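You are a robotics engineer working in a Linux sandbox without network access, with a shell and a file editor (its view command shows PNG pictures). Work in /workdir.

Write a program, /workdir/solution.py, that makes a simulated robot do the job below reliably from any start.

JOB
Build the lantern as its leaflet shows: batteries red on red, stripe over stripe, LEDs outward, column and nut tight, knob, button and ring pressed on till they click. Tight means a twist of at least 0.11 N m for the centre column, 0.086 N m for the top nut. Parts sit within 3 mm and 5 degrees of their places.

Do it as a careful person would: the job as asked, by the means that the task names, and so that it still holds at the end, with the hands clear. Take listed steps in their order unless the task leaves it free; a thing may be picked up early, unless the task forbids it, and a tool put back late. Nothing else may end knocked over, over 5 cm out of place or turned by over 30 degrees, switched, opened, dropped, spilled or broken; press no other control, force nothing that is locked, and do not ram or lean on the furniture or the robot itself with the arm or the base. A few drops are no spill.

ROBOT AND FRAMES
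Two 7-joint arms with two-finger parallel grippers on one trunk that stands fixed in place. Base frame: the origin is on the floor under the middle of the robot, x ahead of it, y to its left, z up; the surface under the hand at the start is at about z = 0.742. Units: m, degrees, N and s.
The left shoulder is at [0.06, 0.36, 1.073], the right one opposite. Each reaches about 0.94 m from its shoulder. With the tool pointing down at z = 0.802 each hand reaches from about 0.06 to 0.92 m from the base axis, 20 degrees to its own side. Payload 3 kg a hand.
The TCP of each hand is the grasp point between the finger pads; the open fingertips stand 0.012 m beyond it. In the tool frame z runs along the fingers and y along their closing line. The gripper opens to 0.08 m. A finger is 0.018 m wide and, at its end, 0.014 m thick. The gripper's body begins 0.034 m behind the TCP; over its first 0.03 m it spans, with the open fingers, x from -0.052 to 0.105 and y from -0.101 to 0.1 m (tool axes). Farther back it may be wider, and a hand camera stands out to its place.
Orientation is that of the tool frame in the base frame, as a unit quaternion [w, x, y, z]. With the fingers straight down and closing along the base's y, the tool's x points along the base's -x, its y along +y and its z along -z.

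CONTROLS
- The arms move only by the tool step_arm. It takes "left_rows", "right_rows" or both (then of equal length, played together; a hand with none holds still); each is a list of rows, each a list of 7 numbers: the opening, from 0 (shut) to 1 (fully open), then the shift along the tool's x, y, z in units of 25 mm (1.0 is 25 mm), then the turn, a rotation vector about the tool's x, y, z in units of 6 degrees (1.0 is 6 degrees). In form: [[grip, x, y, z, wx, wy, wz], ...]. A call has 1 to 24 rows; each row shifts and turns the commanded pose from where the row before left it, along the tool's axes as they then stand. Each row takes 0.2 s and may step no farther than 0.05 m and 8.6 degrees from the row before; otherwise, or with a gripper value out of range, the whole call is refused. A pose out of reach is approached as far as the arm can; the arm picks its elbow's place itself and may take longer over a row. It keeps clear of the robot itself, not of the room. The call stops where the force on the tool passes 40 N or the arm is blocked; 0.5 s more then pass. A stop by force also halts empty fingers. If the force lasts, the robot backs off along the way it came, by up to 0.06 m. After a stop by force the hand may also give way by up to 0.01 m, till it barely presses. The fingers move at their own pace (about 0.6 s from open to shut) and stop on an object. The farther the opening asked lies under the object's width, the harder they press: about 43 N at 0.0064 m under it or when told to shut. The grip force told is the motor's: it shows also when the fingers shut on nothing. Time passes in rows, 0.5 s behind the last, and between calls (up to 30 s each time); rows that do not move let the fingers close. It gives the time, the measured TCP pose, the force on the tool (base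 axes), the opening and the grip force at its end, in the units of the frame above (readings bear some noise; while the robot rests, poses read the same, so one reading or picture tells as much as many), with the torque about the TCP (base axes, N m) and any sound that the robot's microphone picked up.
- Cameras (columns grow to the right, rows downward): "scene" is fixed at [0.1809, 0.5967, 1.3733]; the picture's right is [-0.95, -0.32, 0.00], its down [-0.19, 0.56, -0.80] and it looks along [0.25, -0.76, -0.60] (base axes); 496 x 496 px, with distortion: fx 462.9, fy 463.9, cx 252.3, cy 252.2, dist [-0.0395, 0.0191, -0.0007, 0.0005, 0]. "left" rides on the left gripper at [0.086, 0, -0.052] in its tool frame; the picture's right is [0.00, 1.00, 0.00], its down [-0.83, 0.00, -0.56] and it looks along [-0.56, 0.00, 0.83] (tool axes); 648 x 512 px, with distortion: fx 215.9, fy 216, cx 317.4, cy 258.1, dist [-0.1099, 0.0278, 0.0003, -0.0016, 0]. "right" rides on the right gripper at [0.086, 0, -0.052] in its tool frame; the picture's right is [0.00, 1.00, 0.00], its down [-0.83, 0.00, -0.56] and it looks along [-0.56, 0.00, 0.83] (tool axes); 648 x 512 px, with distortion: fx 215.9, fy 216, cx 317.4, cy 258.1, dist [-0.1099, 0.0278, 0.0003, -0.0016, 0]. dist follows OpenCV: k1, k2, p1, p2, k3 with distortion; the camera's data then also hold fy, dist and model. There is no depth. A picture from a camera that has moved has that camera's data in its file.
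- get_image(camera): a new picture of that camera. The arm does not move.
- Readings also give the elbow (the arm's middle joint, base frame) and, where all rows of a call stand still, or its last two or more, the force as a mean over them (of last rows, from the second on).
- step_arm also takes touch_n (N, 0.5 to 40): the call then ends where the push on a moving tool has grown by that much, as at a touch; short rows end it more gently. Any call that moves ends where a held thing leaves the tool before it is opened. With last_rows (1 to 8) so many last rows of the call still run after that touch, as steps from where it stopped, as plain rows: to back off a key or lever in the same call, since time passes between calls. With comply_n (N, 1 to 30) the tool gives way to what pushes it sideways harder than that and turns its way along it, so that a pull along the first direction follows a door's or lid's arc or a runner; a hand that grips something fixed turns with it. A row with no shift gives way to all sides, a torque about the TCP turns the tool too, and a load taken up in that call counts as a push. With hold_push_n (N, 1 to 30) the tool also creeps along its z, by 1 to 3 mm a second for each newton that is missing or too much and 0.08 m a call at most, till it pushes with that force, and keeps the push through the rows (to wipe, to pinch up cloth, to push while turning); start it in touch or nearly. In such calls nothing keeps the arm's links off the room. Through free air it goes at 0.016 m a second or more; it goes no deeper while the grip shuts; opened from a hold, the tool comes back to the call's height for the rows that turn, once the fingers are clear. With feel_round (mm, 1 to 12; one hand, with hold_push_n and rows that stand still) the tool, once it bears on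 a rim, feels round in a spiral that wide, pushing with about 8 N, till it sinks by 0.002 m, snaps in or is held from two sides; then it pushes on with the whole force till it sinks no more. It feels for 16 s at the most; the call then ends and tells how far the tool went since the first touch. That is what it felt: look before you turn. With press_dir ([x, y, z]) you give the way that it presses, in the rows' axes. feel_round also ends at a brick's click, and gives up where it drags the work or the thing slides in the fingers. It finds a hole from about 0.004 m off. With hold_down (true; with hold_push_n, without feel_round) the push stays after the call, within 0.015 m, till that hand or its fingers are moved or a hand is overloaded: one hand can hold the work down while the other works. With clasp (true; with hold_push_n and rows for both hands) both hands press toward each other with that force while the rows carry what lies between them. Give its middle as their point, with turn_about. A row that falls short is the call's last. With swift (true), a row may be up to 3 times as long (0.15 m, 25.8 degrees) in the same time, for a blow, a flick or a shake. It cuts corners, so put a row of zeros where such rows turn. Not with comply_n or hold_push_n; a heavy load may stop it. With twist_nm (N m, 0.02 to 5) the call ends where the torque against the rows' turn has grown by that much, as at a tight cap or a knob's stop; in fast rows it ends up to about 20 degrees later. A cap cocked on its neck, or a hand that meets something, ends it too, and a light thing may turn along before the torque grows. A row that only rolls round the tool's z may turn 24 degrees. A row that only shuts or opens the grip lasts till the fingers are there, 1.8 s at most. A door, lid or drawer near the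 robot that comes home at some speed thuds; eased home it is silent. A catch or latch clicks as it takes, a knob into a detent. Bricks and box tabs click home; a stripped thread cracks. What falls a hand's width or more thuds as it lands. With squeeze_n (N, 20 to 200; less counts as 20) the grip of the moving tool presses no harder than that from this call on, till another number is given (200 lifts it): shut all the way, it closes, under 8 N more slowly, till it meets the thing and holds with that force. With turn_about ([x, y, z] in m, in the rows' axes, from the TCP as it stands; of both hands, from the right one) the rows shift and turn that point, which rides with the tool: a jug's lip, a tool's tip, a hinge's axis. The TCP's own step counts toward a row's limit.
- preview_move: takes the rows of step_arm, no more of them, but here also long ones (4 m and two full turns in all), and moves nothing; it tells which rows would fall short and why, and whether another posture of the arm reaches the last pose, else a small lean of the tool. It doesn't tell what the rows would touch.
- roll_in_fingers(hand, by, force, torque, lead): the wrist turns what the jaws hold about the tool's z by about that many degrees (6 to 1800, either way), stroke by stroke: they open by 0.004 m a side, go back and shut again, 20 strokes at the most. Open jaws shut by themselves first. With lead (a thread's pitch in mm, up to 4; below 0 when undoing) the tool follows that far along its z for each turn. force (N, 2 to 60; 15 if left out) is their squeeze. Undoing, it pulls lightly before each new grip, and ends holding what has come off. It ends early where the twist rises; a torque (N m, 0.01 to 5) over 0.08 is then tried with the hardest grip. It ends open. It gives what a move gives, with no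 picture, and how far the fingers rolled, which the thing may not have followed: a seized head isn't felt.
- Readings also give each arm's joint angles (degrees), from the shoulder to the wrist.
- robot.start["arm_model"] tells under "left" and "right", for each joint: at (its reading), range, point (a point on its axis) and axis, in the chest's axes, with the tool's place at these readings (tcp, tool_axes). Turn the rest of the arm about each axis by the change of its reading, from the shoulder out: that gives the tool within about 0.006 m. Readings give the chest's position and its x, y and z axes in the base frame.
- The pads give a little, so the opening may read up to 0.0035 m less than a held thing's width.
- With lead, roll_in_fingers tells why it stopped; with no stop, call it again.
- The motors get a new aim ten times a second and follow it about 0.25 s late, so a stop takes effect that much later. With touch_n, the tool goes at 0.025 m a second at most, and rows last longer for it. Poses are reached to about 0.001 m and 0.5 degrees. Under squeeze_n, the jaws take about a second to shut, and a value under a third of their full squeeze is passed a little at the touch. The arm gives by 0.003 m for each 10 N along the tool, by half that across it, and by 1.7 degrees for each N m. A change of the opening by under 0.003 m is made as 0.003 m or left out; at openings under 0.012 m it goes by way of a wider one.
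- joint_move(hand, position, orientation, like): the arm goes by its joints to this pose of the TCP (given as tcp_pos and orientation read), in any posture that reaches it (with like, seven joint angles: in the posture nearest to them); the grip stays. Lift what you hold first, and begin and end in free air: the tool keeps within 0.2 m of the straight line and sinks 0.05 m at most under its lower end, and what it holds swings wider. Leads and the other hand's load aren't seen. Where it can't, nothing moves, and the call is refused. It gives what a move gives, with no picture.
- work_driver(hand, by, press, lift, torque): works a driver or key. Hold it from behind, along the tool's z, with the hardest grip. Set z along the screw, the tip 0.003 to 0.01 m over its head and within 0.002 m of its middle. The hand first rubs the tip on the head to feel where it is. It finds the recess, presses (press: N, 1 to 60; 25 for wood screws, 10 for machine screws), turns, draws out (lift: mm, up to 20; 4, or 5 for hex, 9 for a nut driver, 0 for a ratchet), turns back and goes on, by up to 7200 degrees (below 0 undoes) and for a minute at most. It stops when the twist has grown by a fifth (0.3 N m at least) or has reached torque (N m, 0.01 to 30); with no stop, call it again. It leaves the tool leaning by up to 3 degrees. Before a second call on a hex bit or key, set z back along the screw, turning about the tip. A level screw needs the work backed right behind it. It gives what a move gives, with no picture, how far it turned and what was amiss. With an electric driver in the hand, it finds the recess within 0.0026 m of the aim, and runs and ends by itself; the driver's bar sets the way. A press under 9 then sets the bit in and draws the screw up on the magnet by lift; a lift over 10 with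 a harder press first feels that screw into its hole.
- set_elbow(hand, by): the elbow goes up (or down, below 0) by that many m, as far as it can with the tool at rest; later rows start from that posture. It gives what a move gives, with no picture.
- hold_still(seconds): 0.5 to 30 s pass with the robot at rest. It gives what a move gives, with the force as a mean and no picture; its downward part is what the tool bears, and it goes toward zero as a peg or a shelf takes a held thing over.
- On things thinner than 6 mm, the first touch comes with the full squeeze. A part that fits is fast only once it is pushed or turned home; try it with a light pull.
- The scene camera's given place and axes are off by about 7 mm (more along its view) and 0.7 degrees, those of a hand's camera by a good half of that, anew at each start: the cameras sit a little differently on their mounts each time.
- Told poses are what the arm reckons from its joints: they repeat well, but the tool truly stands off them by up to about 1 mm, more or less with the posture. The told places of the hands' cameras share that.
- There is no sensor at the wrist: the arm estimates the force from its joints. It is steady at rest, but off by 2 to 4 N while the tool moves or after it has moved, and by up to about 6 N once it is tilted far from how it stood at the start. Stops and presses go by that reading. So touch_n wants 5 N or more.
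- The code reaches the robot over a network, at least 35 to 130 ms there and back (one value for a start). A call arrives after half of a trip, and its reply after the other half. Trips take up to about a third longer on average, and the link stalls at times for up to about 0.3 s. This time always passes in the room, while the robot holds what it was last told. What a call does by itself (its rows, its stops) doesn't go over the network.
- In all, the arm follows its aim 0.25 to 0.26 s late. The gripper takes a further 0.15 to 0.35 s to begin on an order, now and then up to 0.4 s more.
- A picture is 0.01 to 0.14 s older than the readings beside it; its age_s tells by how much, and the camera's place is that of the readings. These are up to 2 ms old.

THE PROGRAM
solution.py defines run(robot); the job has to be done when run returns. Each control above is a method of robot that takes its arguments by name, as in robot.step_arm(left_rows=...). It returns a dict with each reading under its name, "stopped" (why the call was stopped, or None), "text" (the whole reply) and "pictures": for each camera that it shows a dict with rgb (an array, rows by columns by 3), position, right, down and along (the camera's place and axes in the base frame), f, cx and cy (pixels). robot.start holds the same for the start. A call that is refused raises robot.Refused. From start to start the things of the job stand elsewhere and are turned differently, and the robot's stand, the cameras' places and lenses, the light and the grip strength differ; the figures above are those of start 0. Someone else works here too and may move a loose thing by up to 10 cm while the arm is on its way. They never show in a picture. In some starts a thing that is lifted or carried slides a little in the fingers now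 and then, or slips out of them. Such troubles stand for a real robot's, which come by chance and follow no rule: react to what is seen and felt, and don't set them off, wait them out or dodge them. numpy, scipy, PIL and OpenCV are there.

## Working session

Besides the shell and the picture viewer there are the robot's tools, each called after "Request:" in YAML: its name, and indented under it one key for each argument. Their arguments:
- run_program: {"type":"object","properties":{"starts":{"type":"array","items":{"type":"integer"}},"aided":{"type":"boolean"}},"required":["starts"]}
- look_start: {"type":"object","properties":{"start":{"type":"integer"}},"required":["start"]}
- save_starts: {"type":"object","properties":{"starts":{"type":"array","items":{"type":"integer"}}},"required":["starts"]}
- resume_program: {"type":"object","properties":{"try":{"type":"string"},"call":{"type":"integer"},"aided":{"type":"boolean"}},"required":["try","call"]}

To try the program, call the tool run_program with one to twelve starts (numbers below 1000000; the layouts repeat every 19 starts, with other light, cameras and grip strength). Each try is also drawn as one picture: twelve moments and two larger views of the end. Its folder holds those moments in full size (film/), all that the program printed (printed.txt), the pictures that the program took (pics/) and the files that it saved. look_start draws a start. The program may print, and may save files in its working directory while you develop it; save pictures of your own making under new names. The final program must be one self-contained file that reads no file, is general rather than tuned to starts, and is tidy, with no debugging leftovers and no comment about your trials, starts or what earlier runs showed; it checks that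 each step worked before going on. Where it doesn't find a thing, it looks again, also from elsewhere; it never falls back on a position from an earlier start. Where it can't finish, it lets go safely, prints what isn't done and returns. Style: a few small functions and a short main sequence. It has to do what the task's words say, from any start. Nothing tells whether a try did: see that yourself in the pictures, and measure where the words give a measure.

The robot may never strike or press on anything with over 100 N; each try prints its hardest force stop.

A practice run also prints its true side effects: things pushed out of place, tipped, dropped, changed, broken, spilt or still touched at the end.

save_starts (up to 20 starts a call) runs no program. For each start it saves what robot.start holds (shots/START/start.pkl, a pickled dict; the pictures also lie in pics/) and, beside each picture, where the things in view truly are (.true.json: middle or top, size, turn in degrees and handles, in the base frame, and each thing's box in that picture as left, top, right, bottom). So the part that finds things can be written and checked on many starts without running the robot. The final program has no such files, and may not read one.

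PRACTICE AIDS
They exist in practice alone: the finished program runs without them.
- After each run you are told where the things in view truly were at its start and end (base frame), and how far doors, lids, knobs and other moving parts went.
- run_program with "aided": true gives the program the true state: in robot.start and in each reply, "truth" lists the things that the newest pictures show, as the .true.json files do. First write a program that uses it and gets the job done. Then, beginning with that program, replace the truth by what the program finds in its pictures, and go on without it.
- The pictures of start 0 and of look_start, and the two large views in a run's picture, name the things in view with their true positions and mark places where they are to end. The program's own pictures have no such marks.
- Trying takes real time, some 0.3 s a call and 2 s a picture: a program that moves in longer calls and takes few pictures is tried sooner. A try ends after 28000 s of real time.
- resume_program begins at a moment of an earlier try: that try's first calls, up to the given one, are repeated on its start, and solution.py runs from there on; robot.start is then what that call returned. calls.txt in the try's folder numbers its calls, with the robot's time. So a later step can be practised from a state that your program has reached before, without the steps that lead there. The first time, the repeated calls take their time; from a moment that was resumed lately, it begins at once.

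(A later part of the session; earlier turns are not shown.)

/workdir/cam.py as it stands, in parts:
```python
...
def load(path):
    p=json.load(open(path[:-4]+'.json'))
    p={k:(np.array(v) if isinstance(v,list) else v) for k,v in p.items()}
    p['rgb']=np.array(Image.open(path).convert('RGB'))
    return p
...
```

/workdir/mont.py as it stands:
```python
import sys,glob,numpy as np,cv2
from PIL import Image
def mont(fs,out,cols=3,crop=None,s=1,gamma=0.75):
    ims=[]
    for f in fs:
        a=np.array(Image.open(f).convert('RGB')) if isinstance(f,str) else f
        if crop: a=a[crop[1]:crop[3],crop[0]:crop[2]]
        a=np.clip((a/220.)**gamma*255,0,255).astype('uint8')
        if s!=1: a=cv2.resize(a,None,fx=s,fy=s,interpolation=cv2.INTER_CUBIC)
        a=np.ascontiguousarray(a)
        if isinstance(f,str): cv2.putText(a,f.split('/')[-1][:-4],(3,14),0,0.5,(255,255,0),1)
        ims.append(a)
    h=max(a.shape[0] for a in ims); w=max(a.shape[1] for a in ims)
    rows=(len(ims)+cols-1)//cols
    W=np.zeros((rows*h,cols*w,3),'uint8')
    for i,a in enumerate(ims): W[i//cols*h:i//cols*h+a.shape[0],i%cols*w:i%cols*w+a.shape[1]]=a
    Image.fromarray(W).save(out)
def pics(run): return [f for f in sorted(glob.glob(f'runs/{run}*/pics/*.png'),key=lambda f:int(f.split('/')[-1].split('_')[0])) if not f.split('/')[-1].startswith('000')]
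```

```bash
cd /workdir && cat > verify047.py <<'EOF'
import json, sys, numpy as np, cv2
from PIL import Image
from mont import mont, pics
END={95:(.461,-.061),96:(.661,.021),97:(.545,.05),98:(.461,.071),99:(.515,-.092),100:(.47,-.14),101:(.369,-.039),102:(.431,-.151),103:(.368,-.072),104:(.53,0)}
def crops(s,z=0.79):
    out=[]
    for f in pics(f'047_start{s}'):
        c=json.load(open(f[:-3]+'json')); p=np.array([*END[s],z])-c['position']
        d=p@c['along']
        if d<0.03: continue
        x,y=p@c['right']/d,p@c['down']/d; r2=x*x+y*y; k=1+c['dist'][0]*r2+c['dist'][1]*r2*r2
        u,v=c['cx']+c['f']*x*k,c['cy']+c['fy']*y*k
        if np.hypot(p[0],p[1])>0.17 or r2>1.2: continue
        h=int(c['f']*0.075/d); a=np.array(Image.open(f).convert('RGB'))
        sc=130/h; M=np.array([[sc,0,130-sc*u],[0,sc,130-sc*v]])
        im=cv2.warpAffine(a,M,(260,260),flags=cv2.INTER_CUBIC)
        cv2.putText(im,f'{s} '+f.split('/')[-1][:-4],(3,14),0,0.5,(255,255,0),1)
        out.append((f.split('/')[-1][:3],im))
    return out
if __name__=='__main__':
    for s in END: print(s,[n for n,_ in crops(s)])
    mont([im for _,im in crops(95)],'tmp/v95.png',cols=6)
EOF
python3 verify047.py
```

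```text
95 ['010', '021', '062', '107', '131', '158', '187', '225', '264', '289', '310', '331', '353', '368', '395', '418', '461', '492', '511', '529', '549', '581', '618']
96 ['008', '010', '036', '060', '064', '069', '086', '109', '129', '152', '186', '219', '241', '264', '287', '317', '346', '358', '420', '442', '461', '483', '506', '525', '544', '574', '607']
97 ['010', '039', '067', '093', '119', '153', '180', '200', '222', '245', '270', '297', '312', '333', '356', '375', '399', '420', '445', '464', '496', '533']
98 ['010', '013', '027', '074', '119', '142', '171', '195', '233', '264', '284', '302', '320', '342', '373', '392', '414', '437', '457', '481', '504', '542', '561', '595', '629']
99 ['010', '021', '026', '034', '039', '137', '162', '208', '230', '251', '284', '319', '346', '365', '391', '413', '443', '456', '481', '506', '527', '547', '569', '590', '611', '632', '676', '710']
100 ['010', '021', '026', '049', '088', '108', '127', '150', '176', '199', '227', '247', '269', '289', '313', '353', '364', '389', '415', '434', '455', '476', '500', '524', '553', '588']
101 ['010', '114', '136', '172', '194', '228', '260', '302', '332', '398', '422', '447', '482', '495', '505', '527', '551', '574', '600', '618', '638', '656', '688', '718']
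102 ['022', '103', '138', '159', '187', '220', '239', '274', '298', '317', '340', '363', '394', '405', '425', '446', '467', '488', '512', '532', '550', '586', '612']
103 ['010', '086', '115', '145', '172', '203', '239', '259', '281', '309', '331', '356', '391', '412', '435', '470', '489', '511', '532', '565', '608', '641', '667']
104 ['010', '071', '098', '137', '158', '180', '231', '265', '283', '304', '326', '350', '374', '386', '406', '432', '451', '476', '495', '516', '535', '557', '592', '627']
```

View /workdir/tmp/v95.png

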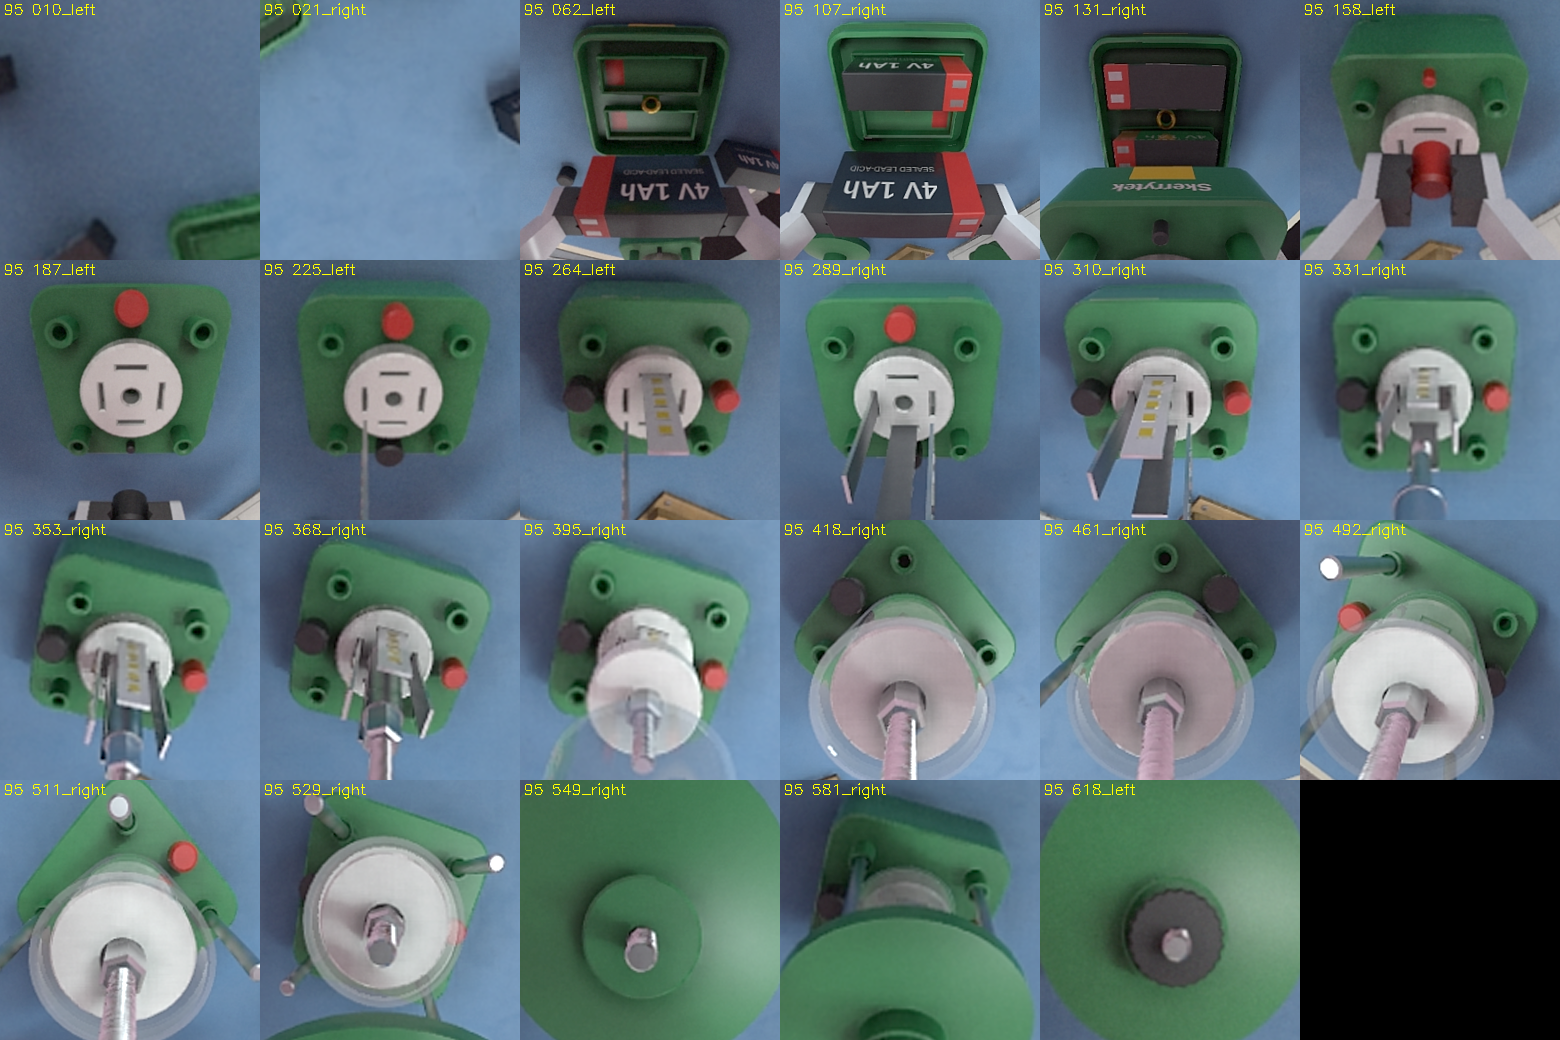

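```bash
cd /workdir && cat > v2.py <<'EOF'
from verify047 import *
for k,group in enumerate([(96,97,98),(99,100,101),(102,103,104)]):
    ims=[]
    for s in group:
        c=[im for _,im in crops(s)][-24:]
        c+= [np.zeros((260,260,3),'uint8')]*(24-len(c))
        ims+=c
    mont(ims,f'tmp/vg{k}.png',cols=8,s=0.72)
EOF
python3 v2.py
```

```text
(no output)
```

View /workdir/tmp/vg0.png

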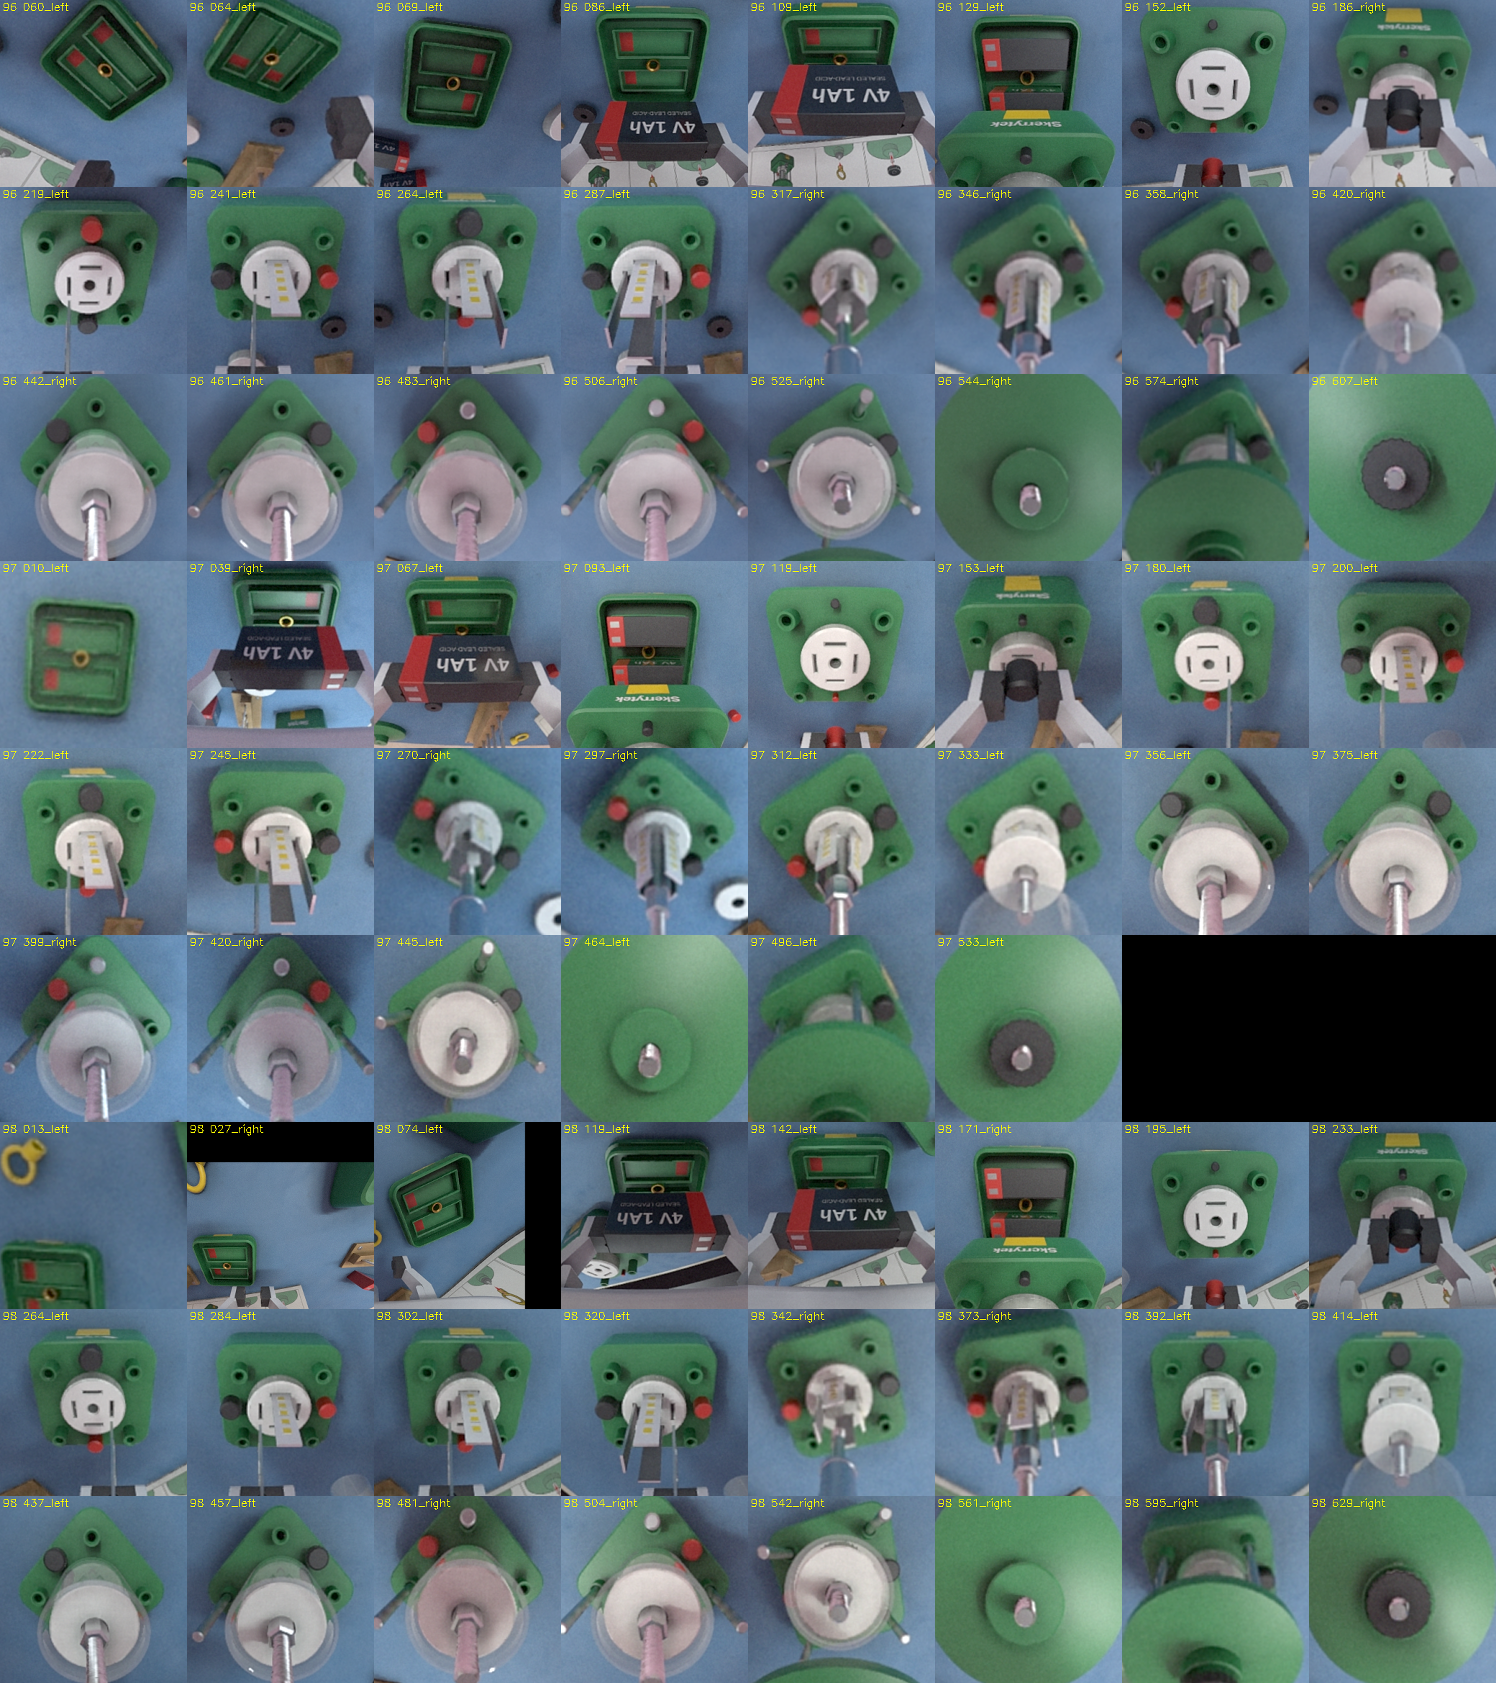

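View /workdir/tmp/vg1.png

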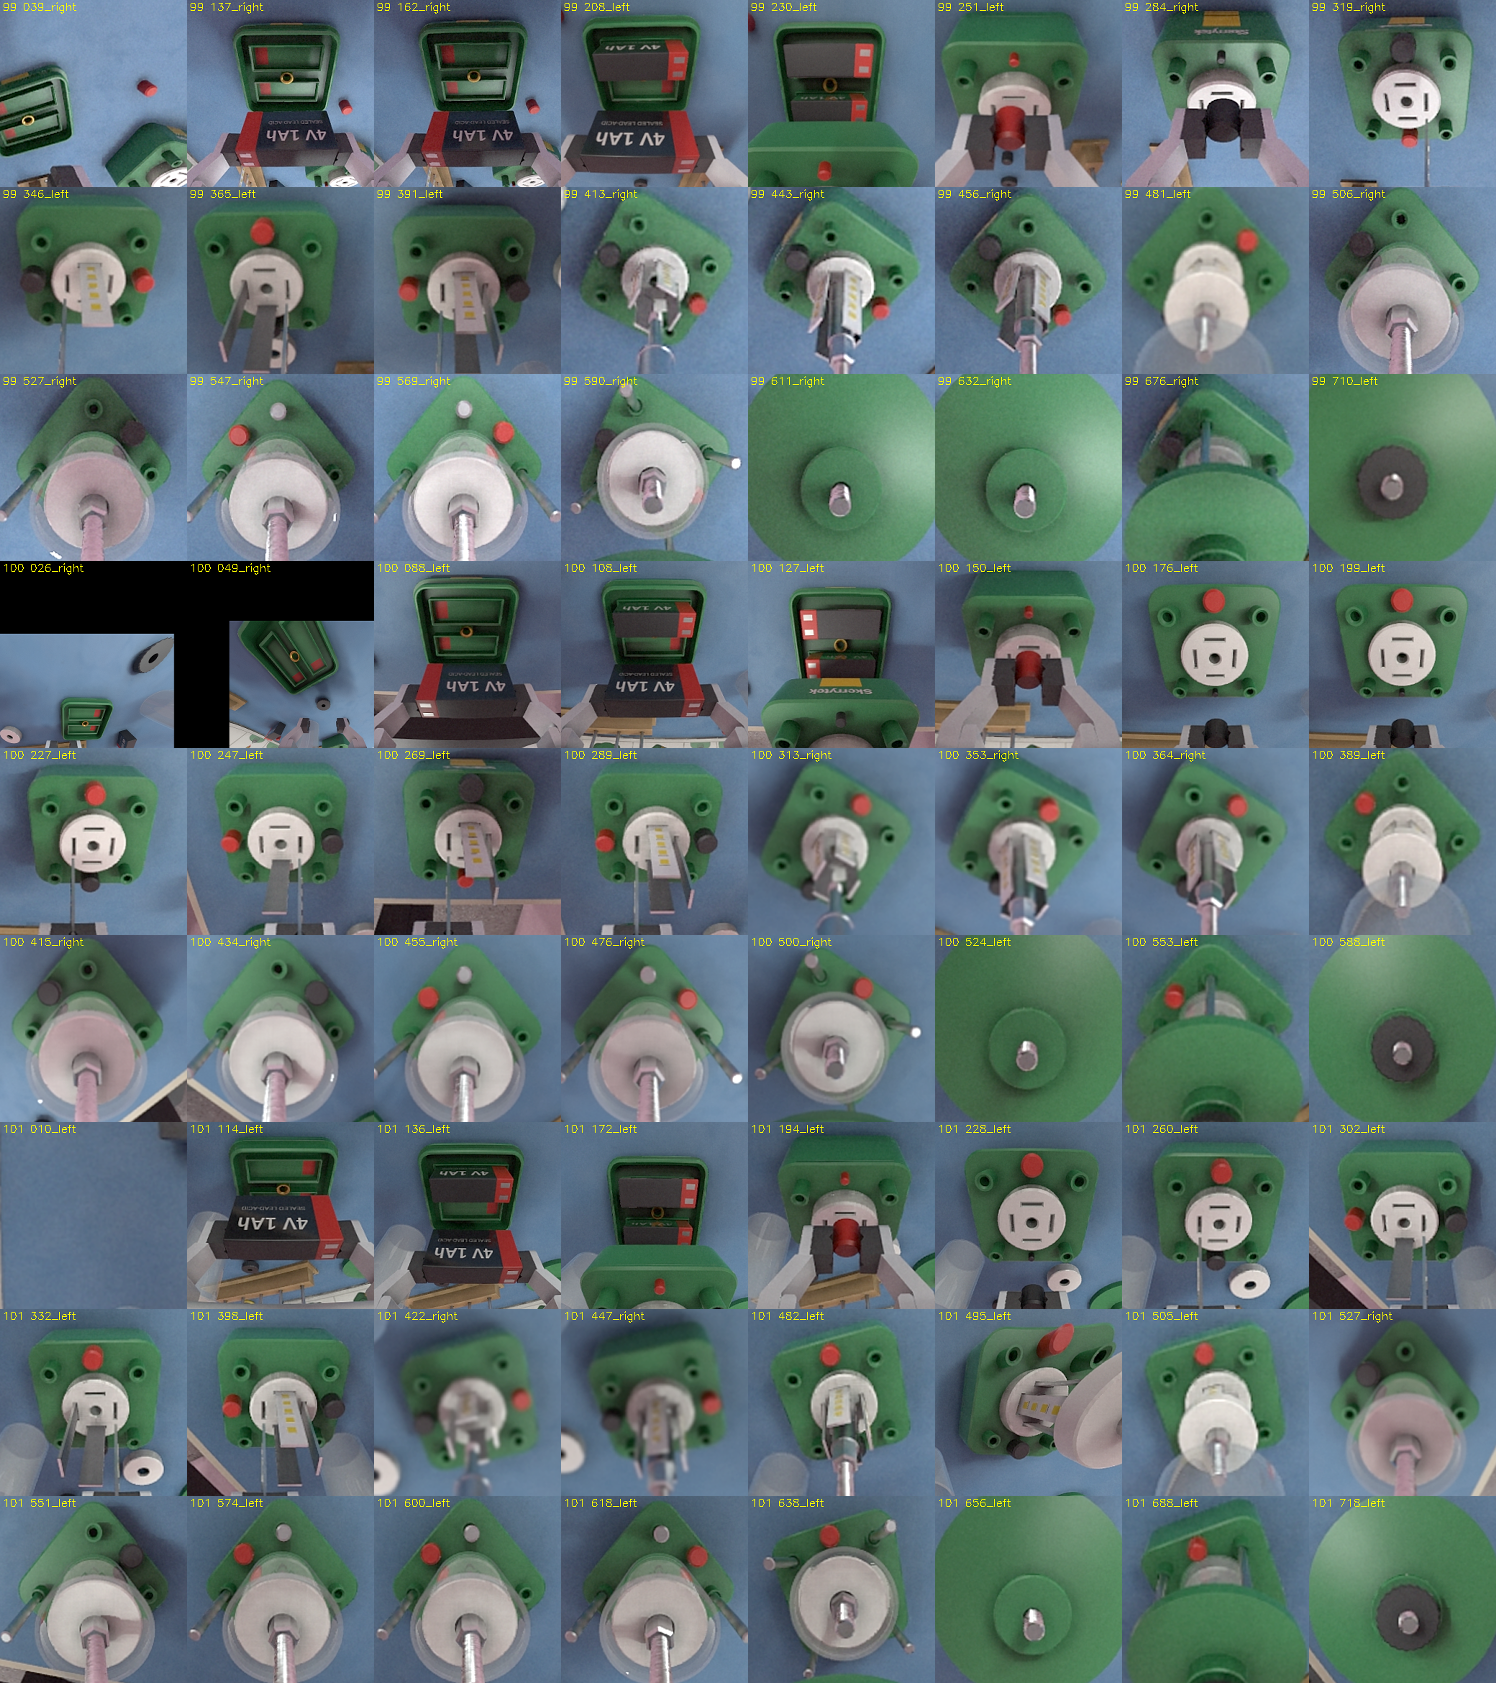

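View /workdir/tmp/vg2.png

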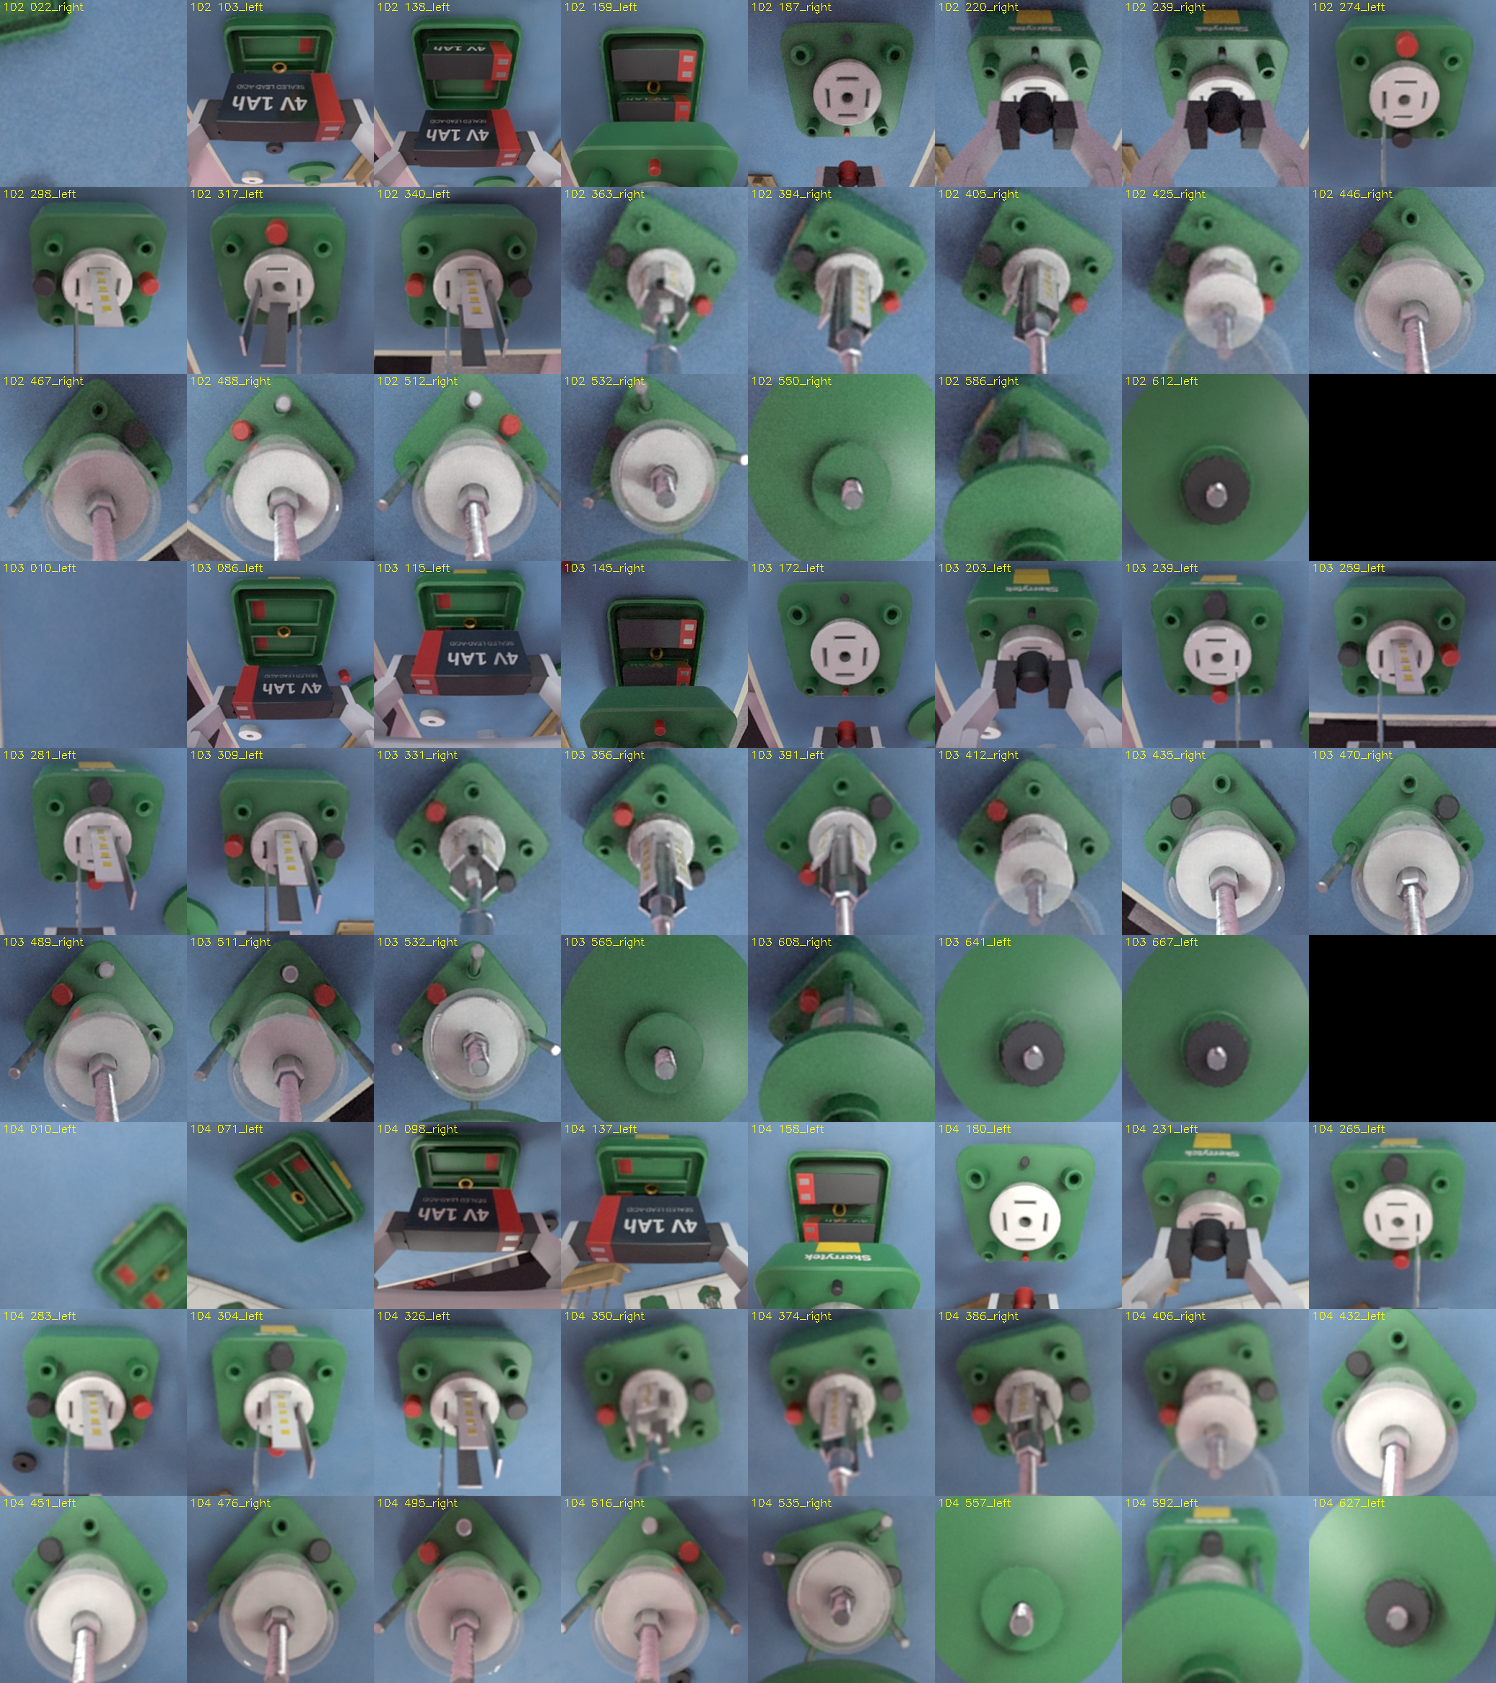

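```bash
cd /workdir && cat > v3.py <<'EOF'
from verify047 import *
ims=[]
for s in END:
    F=pics(f'047_start{s}'); N=[int(f.split('/')[-1][:3]) for f in F]
    runs=[]; cur=[0]
    for i in range(1,len(N)):
        if N[i]-N[i-1]<=6: cur.append(i)
        else: runs.append(cur); cur=[i]
    runs.append(cur)
    eps=[r for r in runs if len(r)>=3]
    print(s,[[N[i] for i in r] for r in eps])
EOF
python3 v3.py
```

```text
95 [[7, 10, 12, 16, 19, 21, 27], [245, 248, 252, 256], [443, 446, 449, 453]]
96 [[8, 10, 13, 17, 19, 22, 27, 31, 36, 41, 46], [60, 64, 69], [382, 385, 388]]
97 [[7, 10, 12, 16, 19, 21, 27]]
98 [[8, 10, 13, 17, 19, 22, 27], [97, 101, 104, 109], [524, 527, 530]]
99 [[7, 10, 12, 16, 19, 21, 26], [34, 39, 44], [116, 120, 123, 128]]
100 [[7, 10, 12, 16, 19, 21, 26]]
101 [[7, 10, 12, 16, 19, 21, 27], [89, 92, 96], [283, 286, 289, 293], [352, 355, 359]]
102 [[8, 10, 13, 17, 19, 22, 27], [76, 80, 85]]
103 [[7, 10, 12, 16, 19, 21, 27]]
104 [[7, 10, 12, 16, 19, 21, 27], [71, 75, 79]]
```

```bash
cd /workdir && cat > v4.py <<'EOF'
from verify047 import *
EP=[(95,245),(95,443),(96,60),(96,382),(98,97),(98,524),(99,34),(99,116),(101,89),(101,283),(101,352),(101,495),(102,76),(104,71)]
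for part,eps in enumerate((EP[:7],EP[7:])):
    ims=[]
    for s,n in eps:
        F=pics(f'047_start{s}'); N=[int(f.split('/')[-1][:3]) for f in F]; i=N.index(n)
        for f in F[i-1:i+4]:
            a=np.array(Image.open(f).convert('RGB'))[20:420,90:560]
            a=cv2.resize(a,None,fx=0.64,fy=0.64,interpolation=cv2.INTER_AREA)
            cv2.putText(a,f'{s} '+f.split('/')[-1][:-4],(3,14),0,0.5,(255,255,0),1); ims.append(a)
    mont(ims,f'tmp/ep{part}.png',cols=5)
EOF
python3 v4.py
```

```text
(no output)
```

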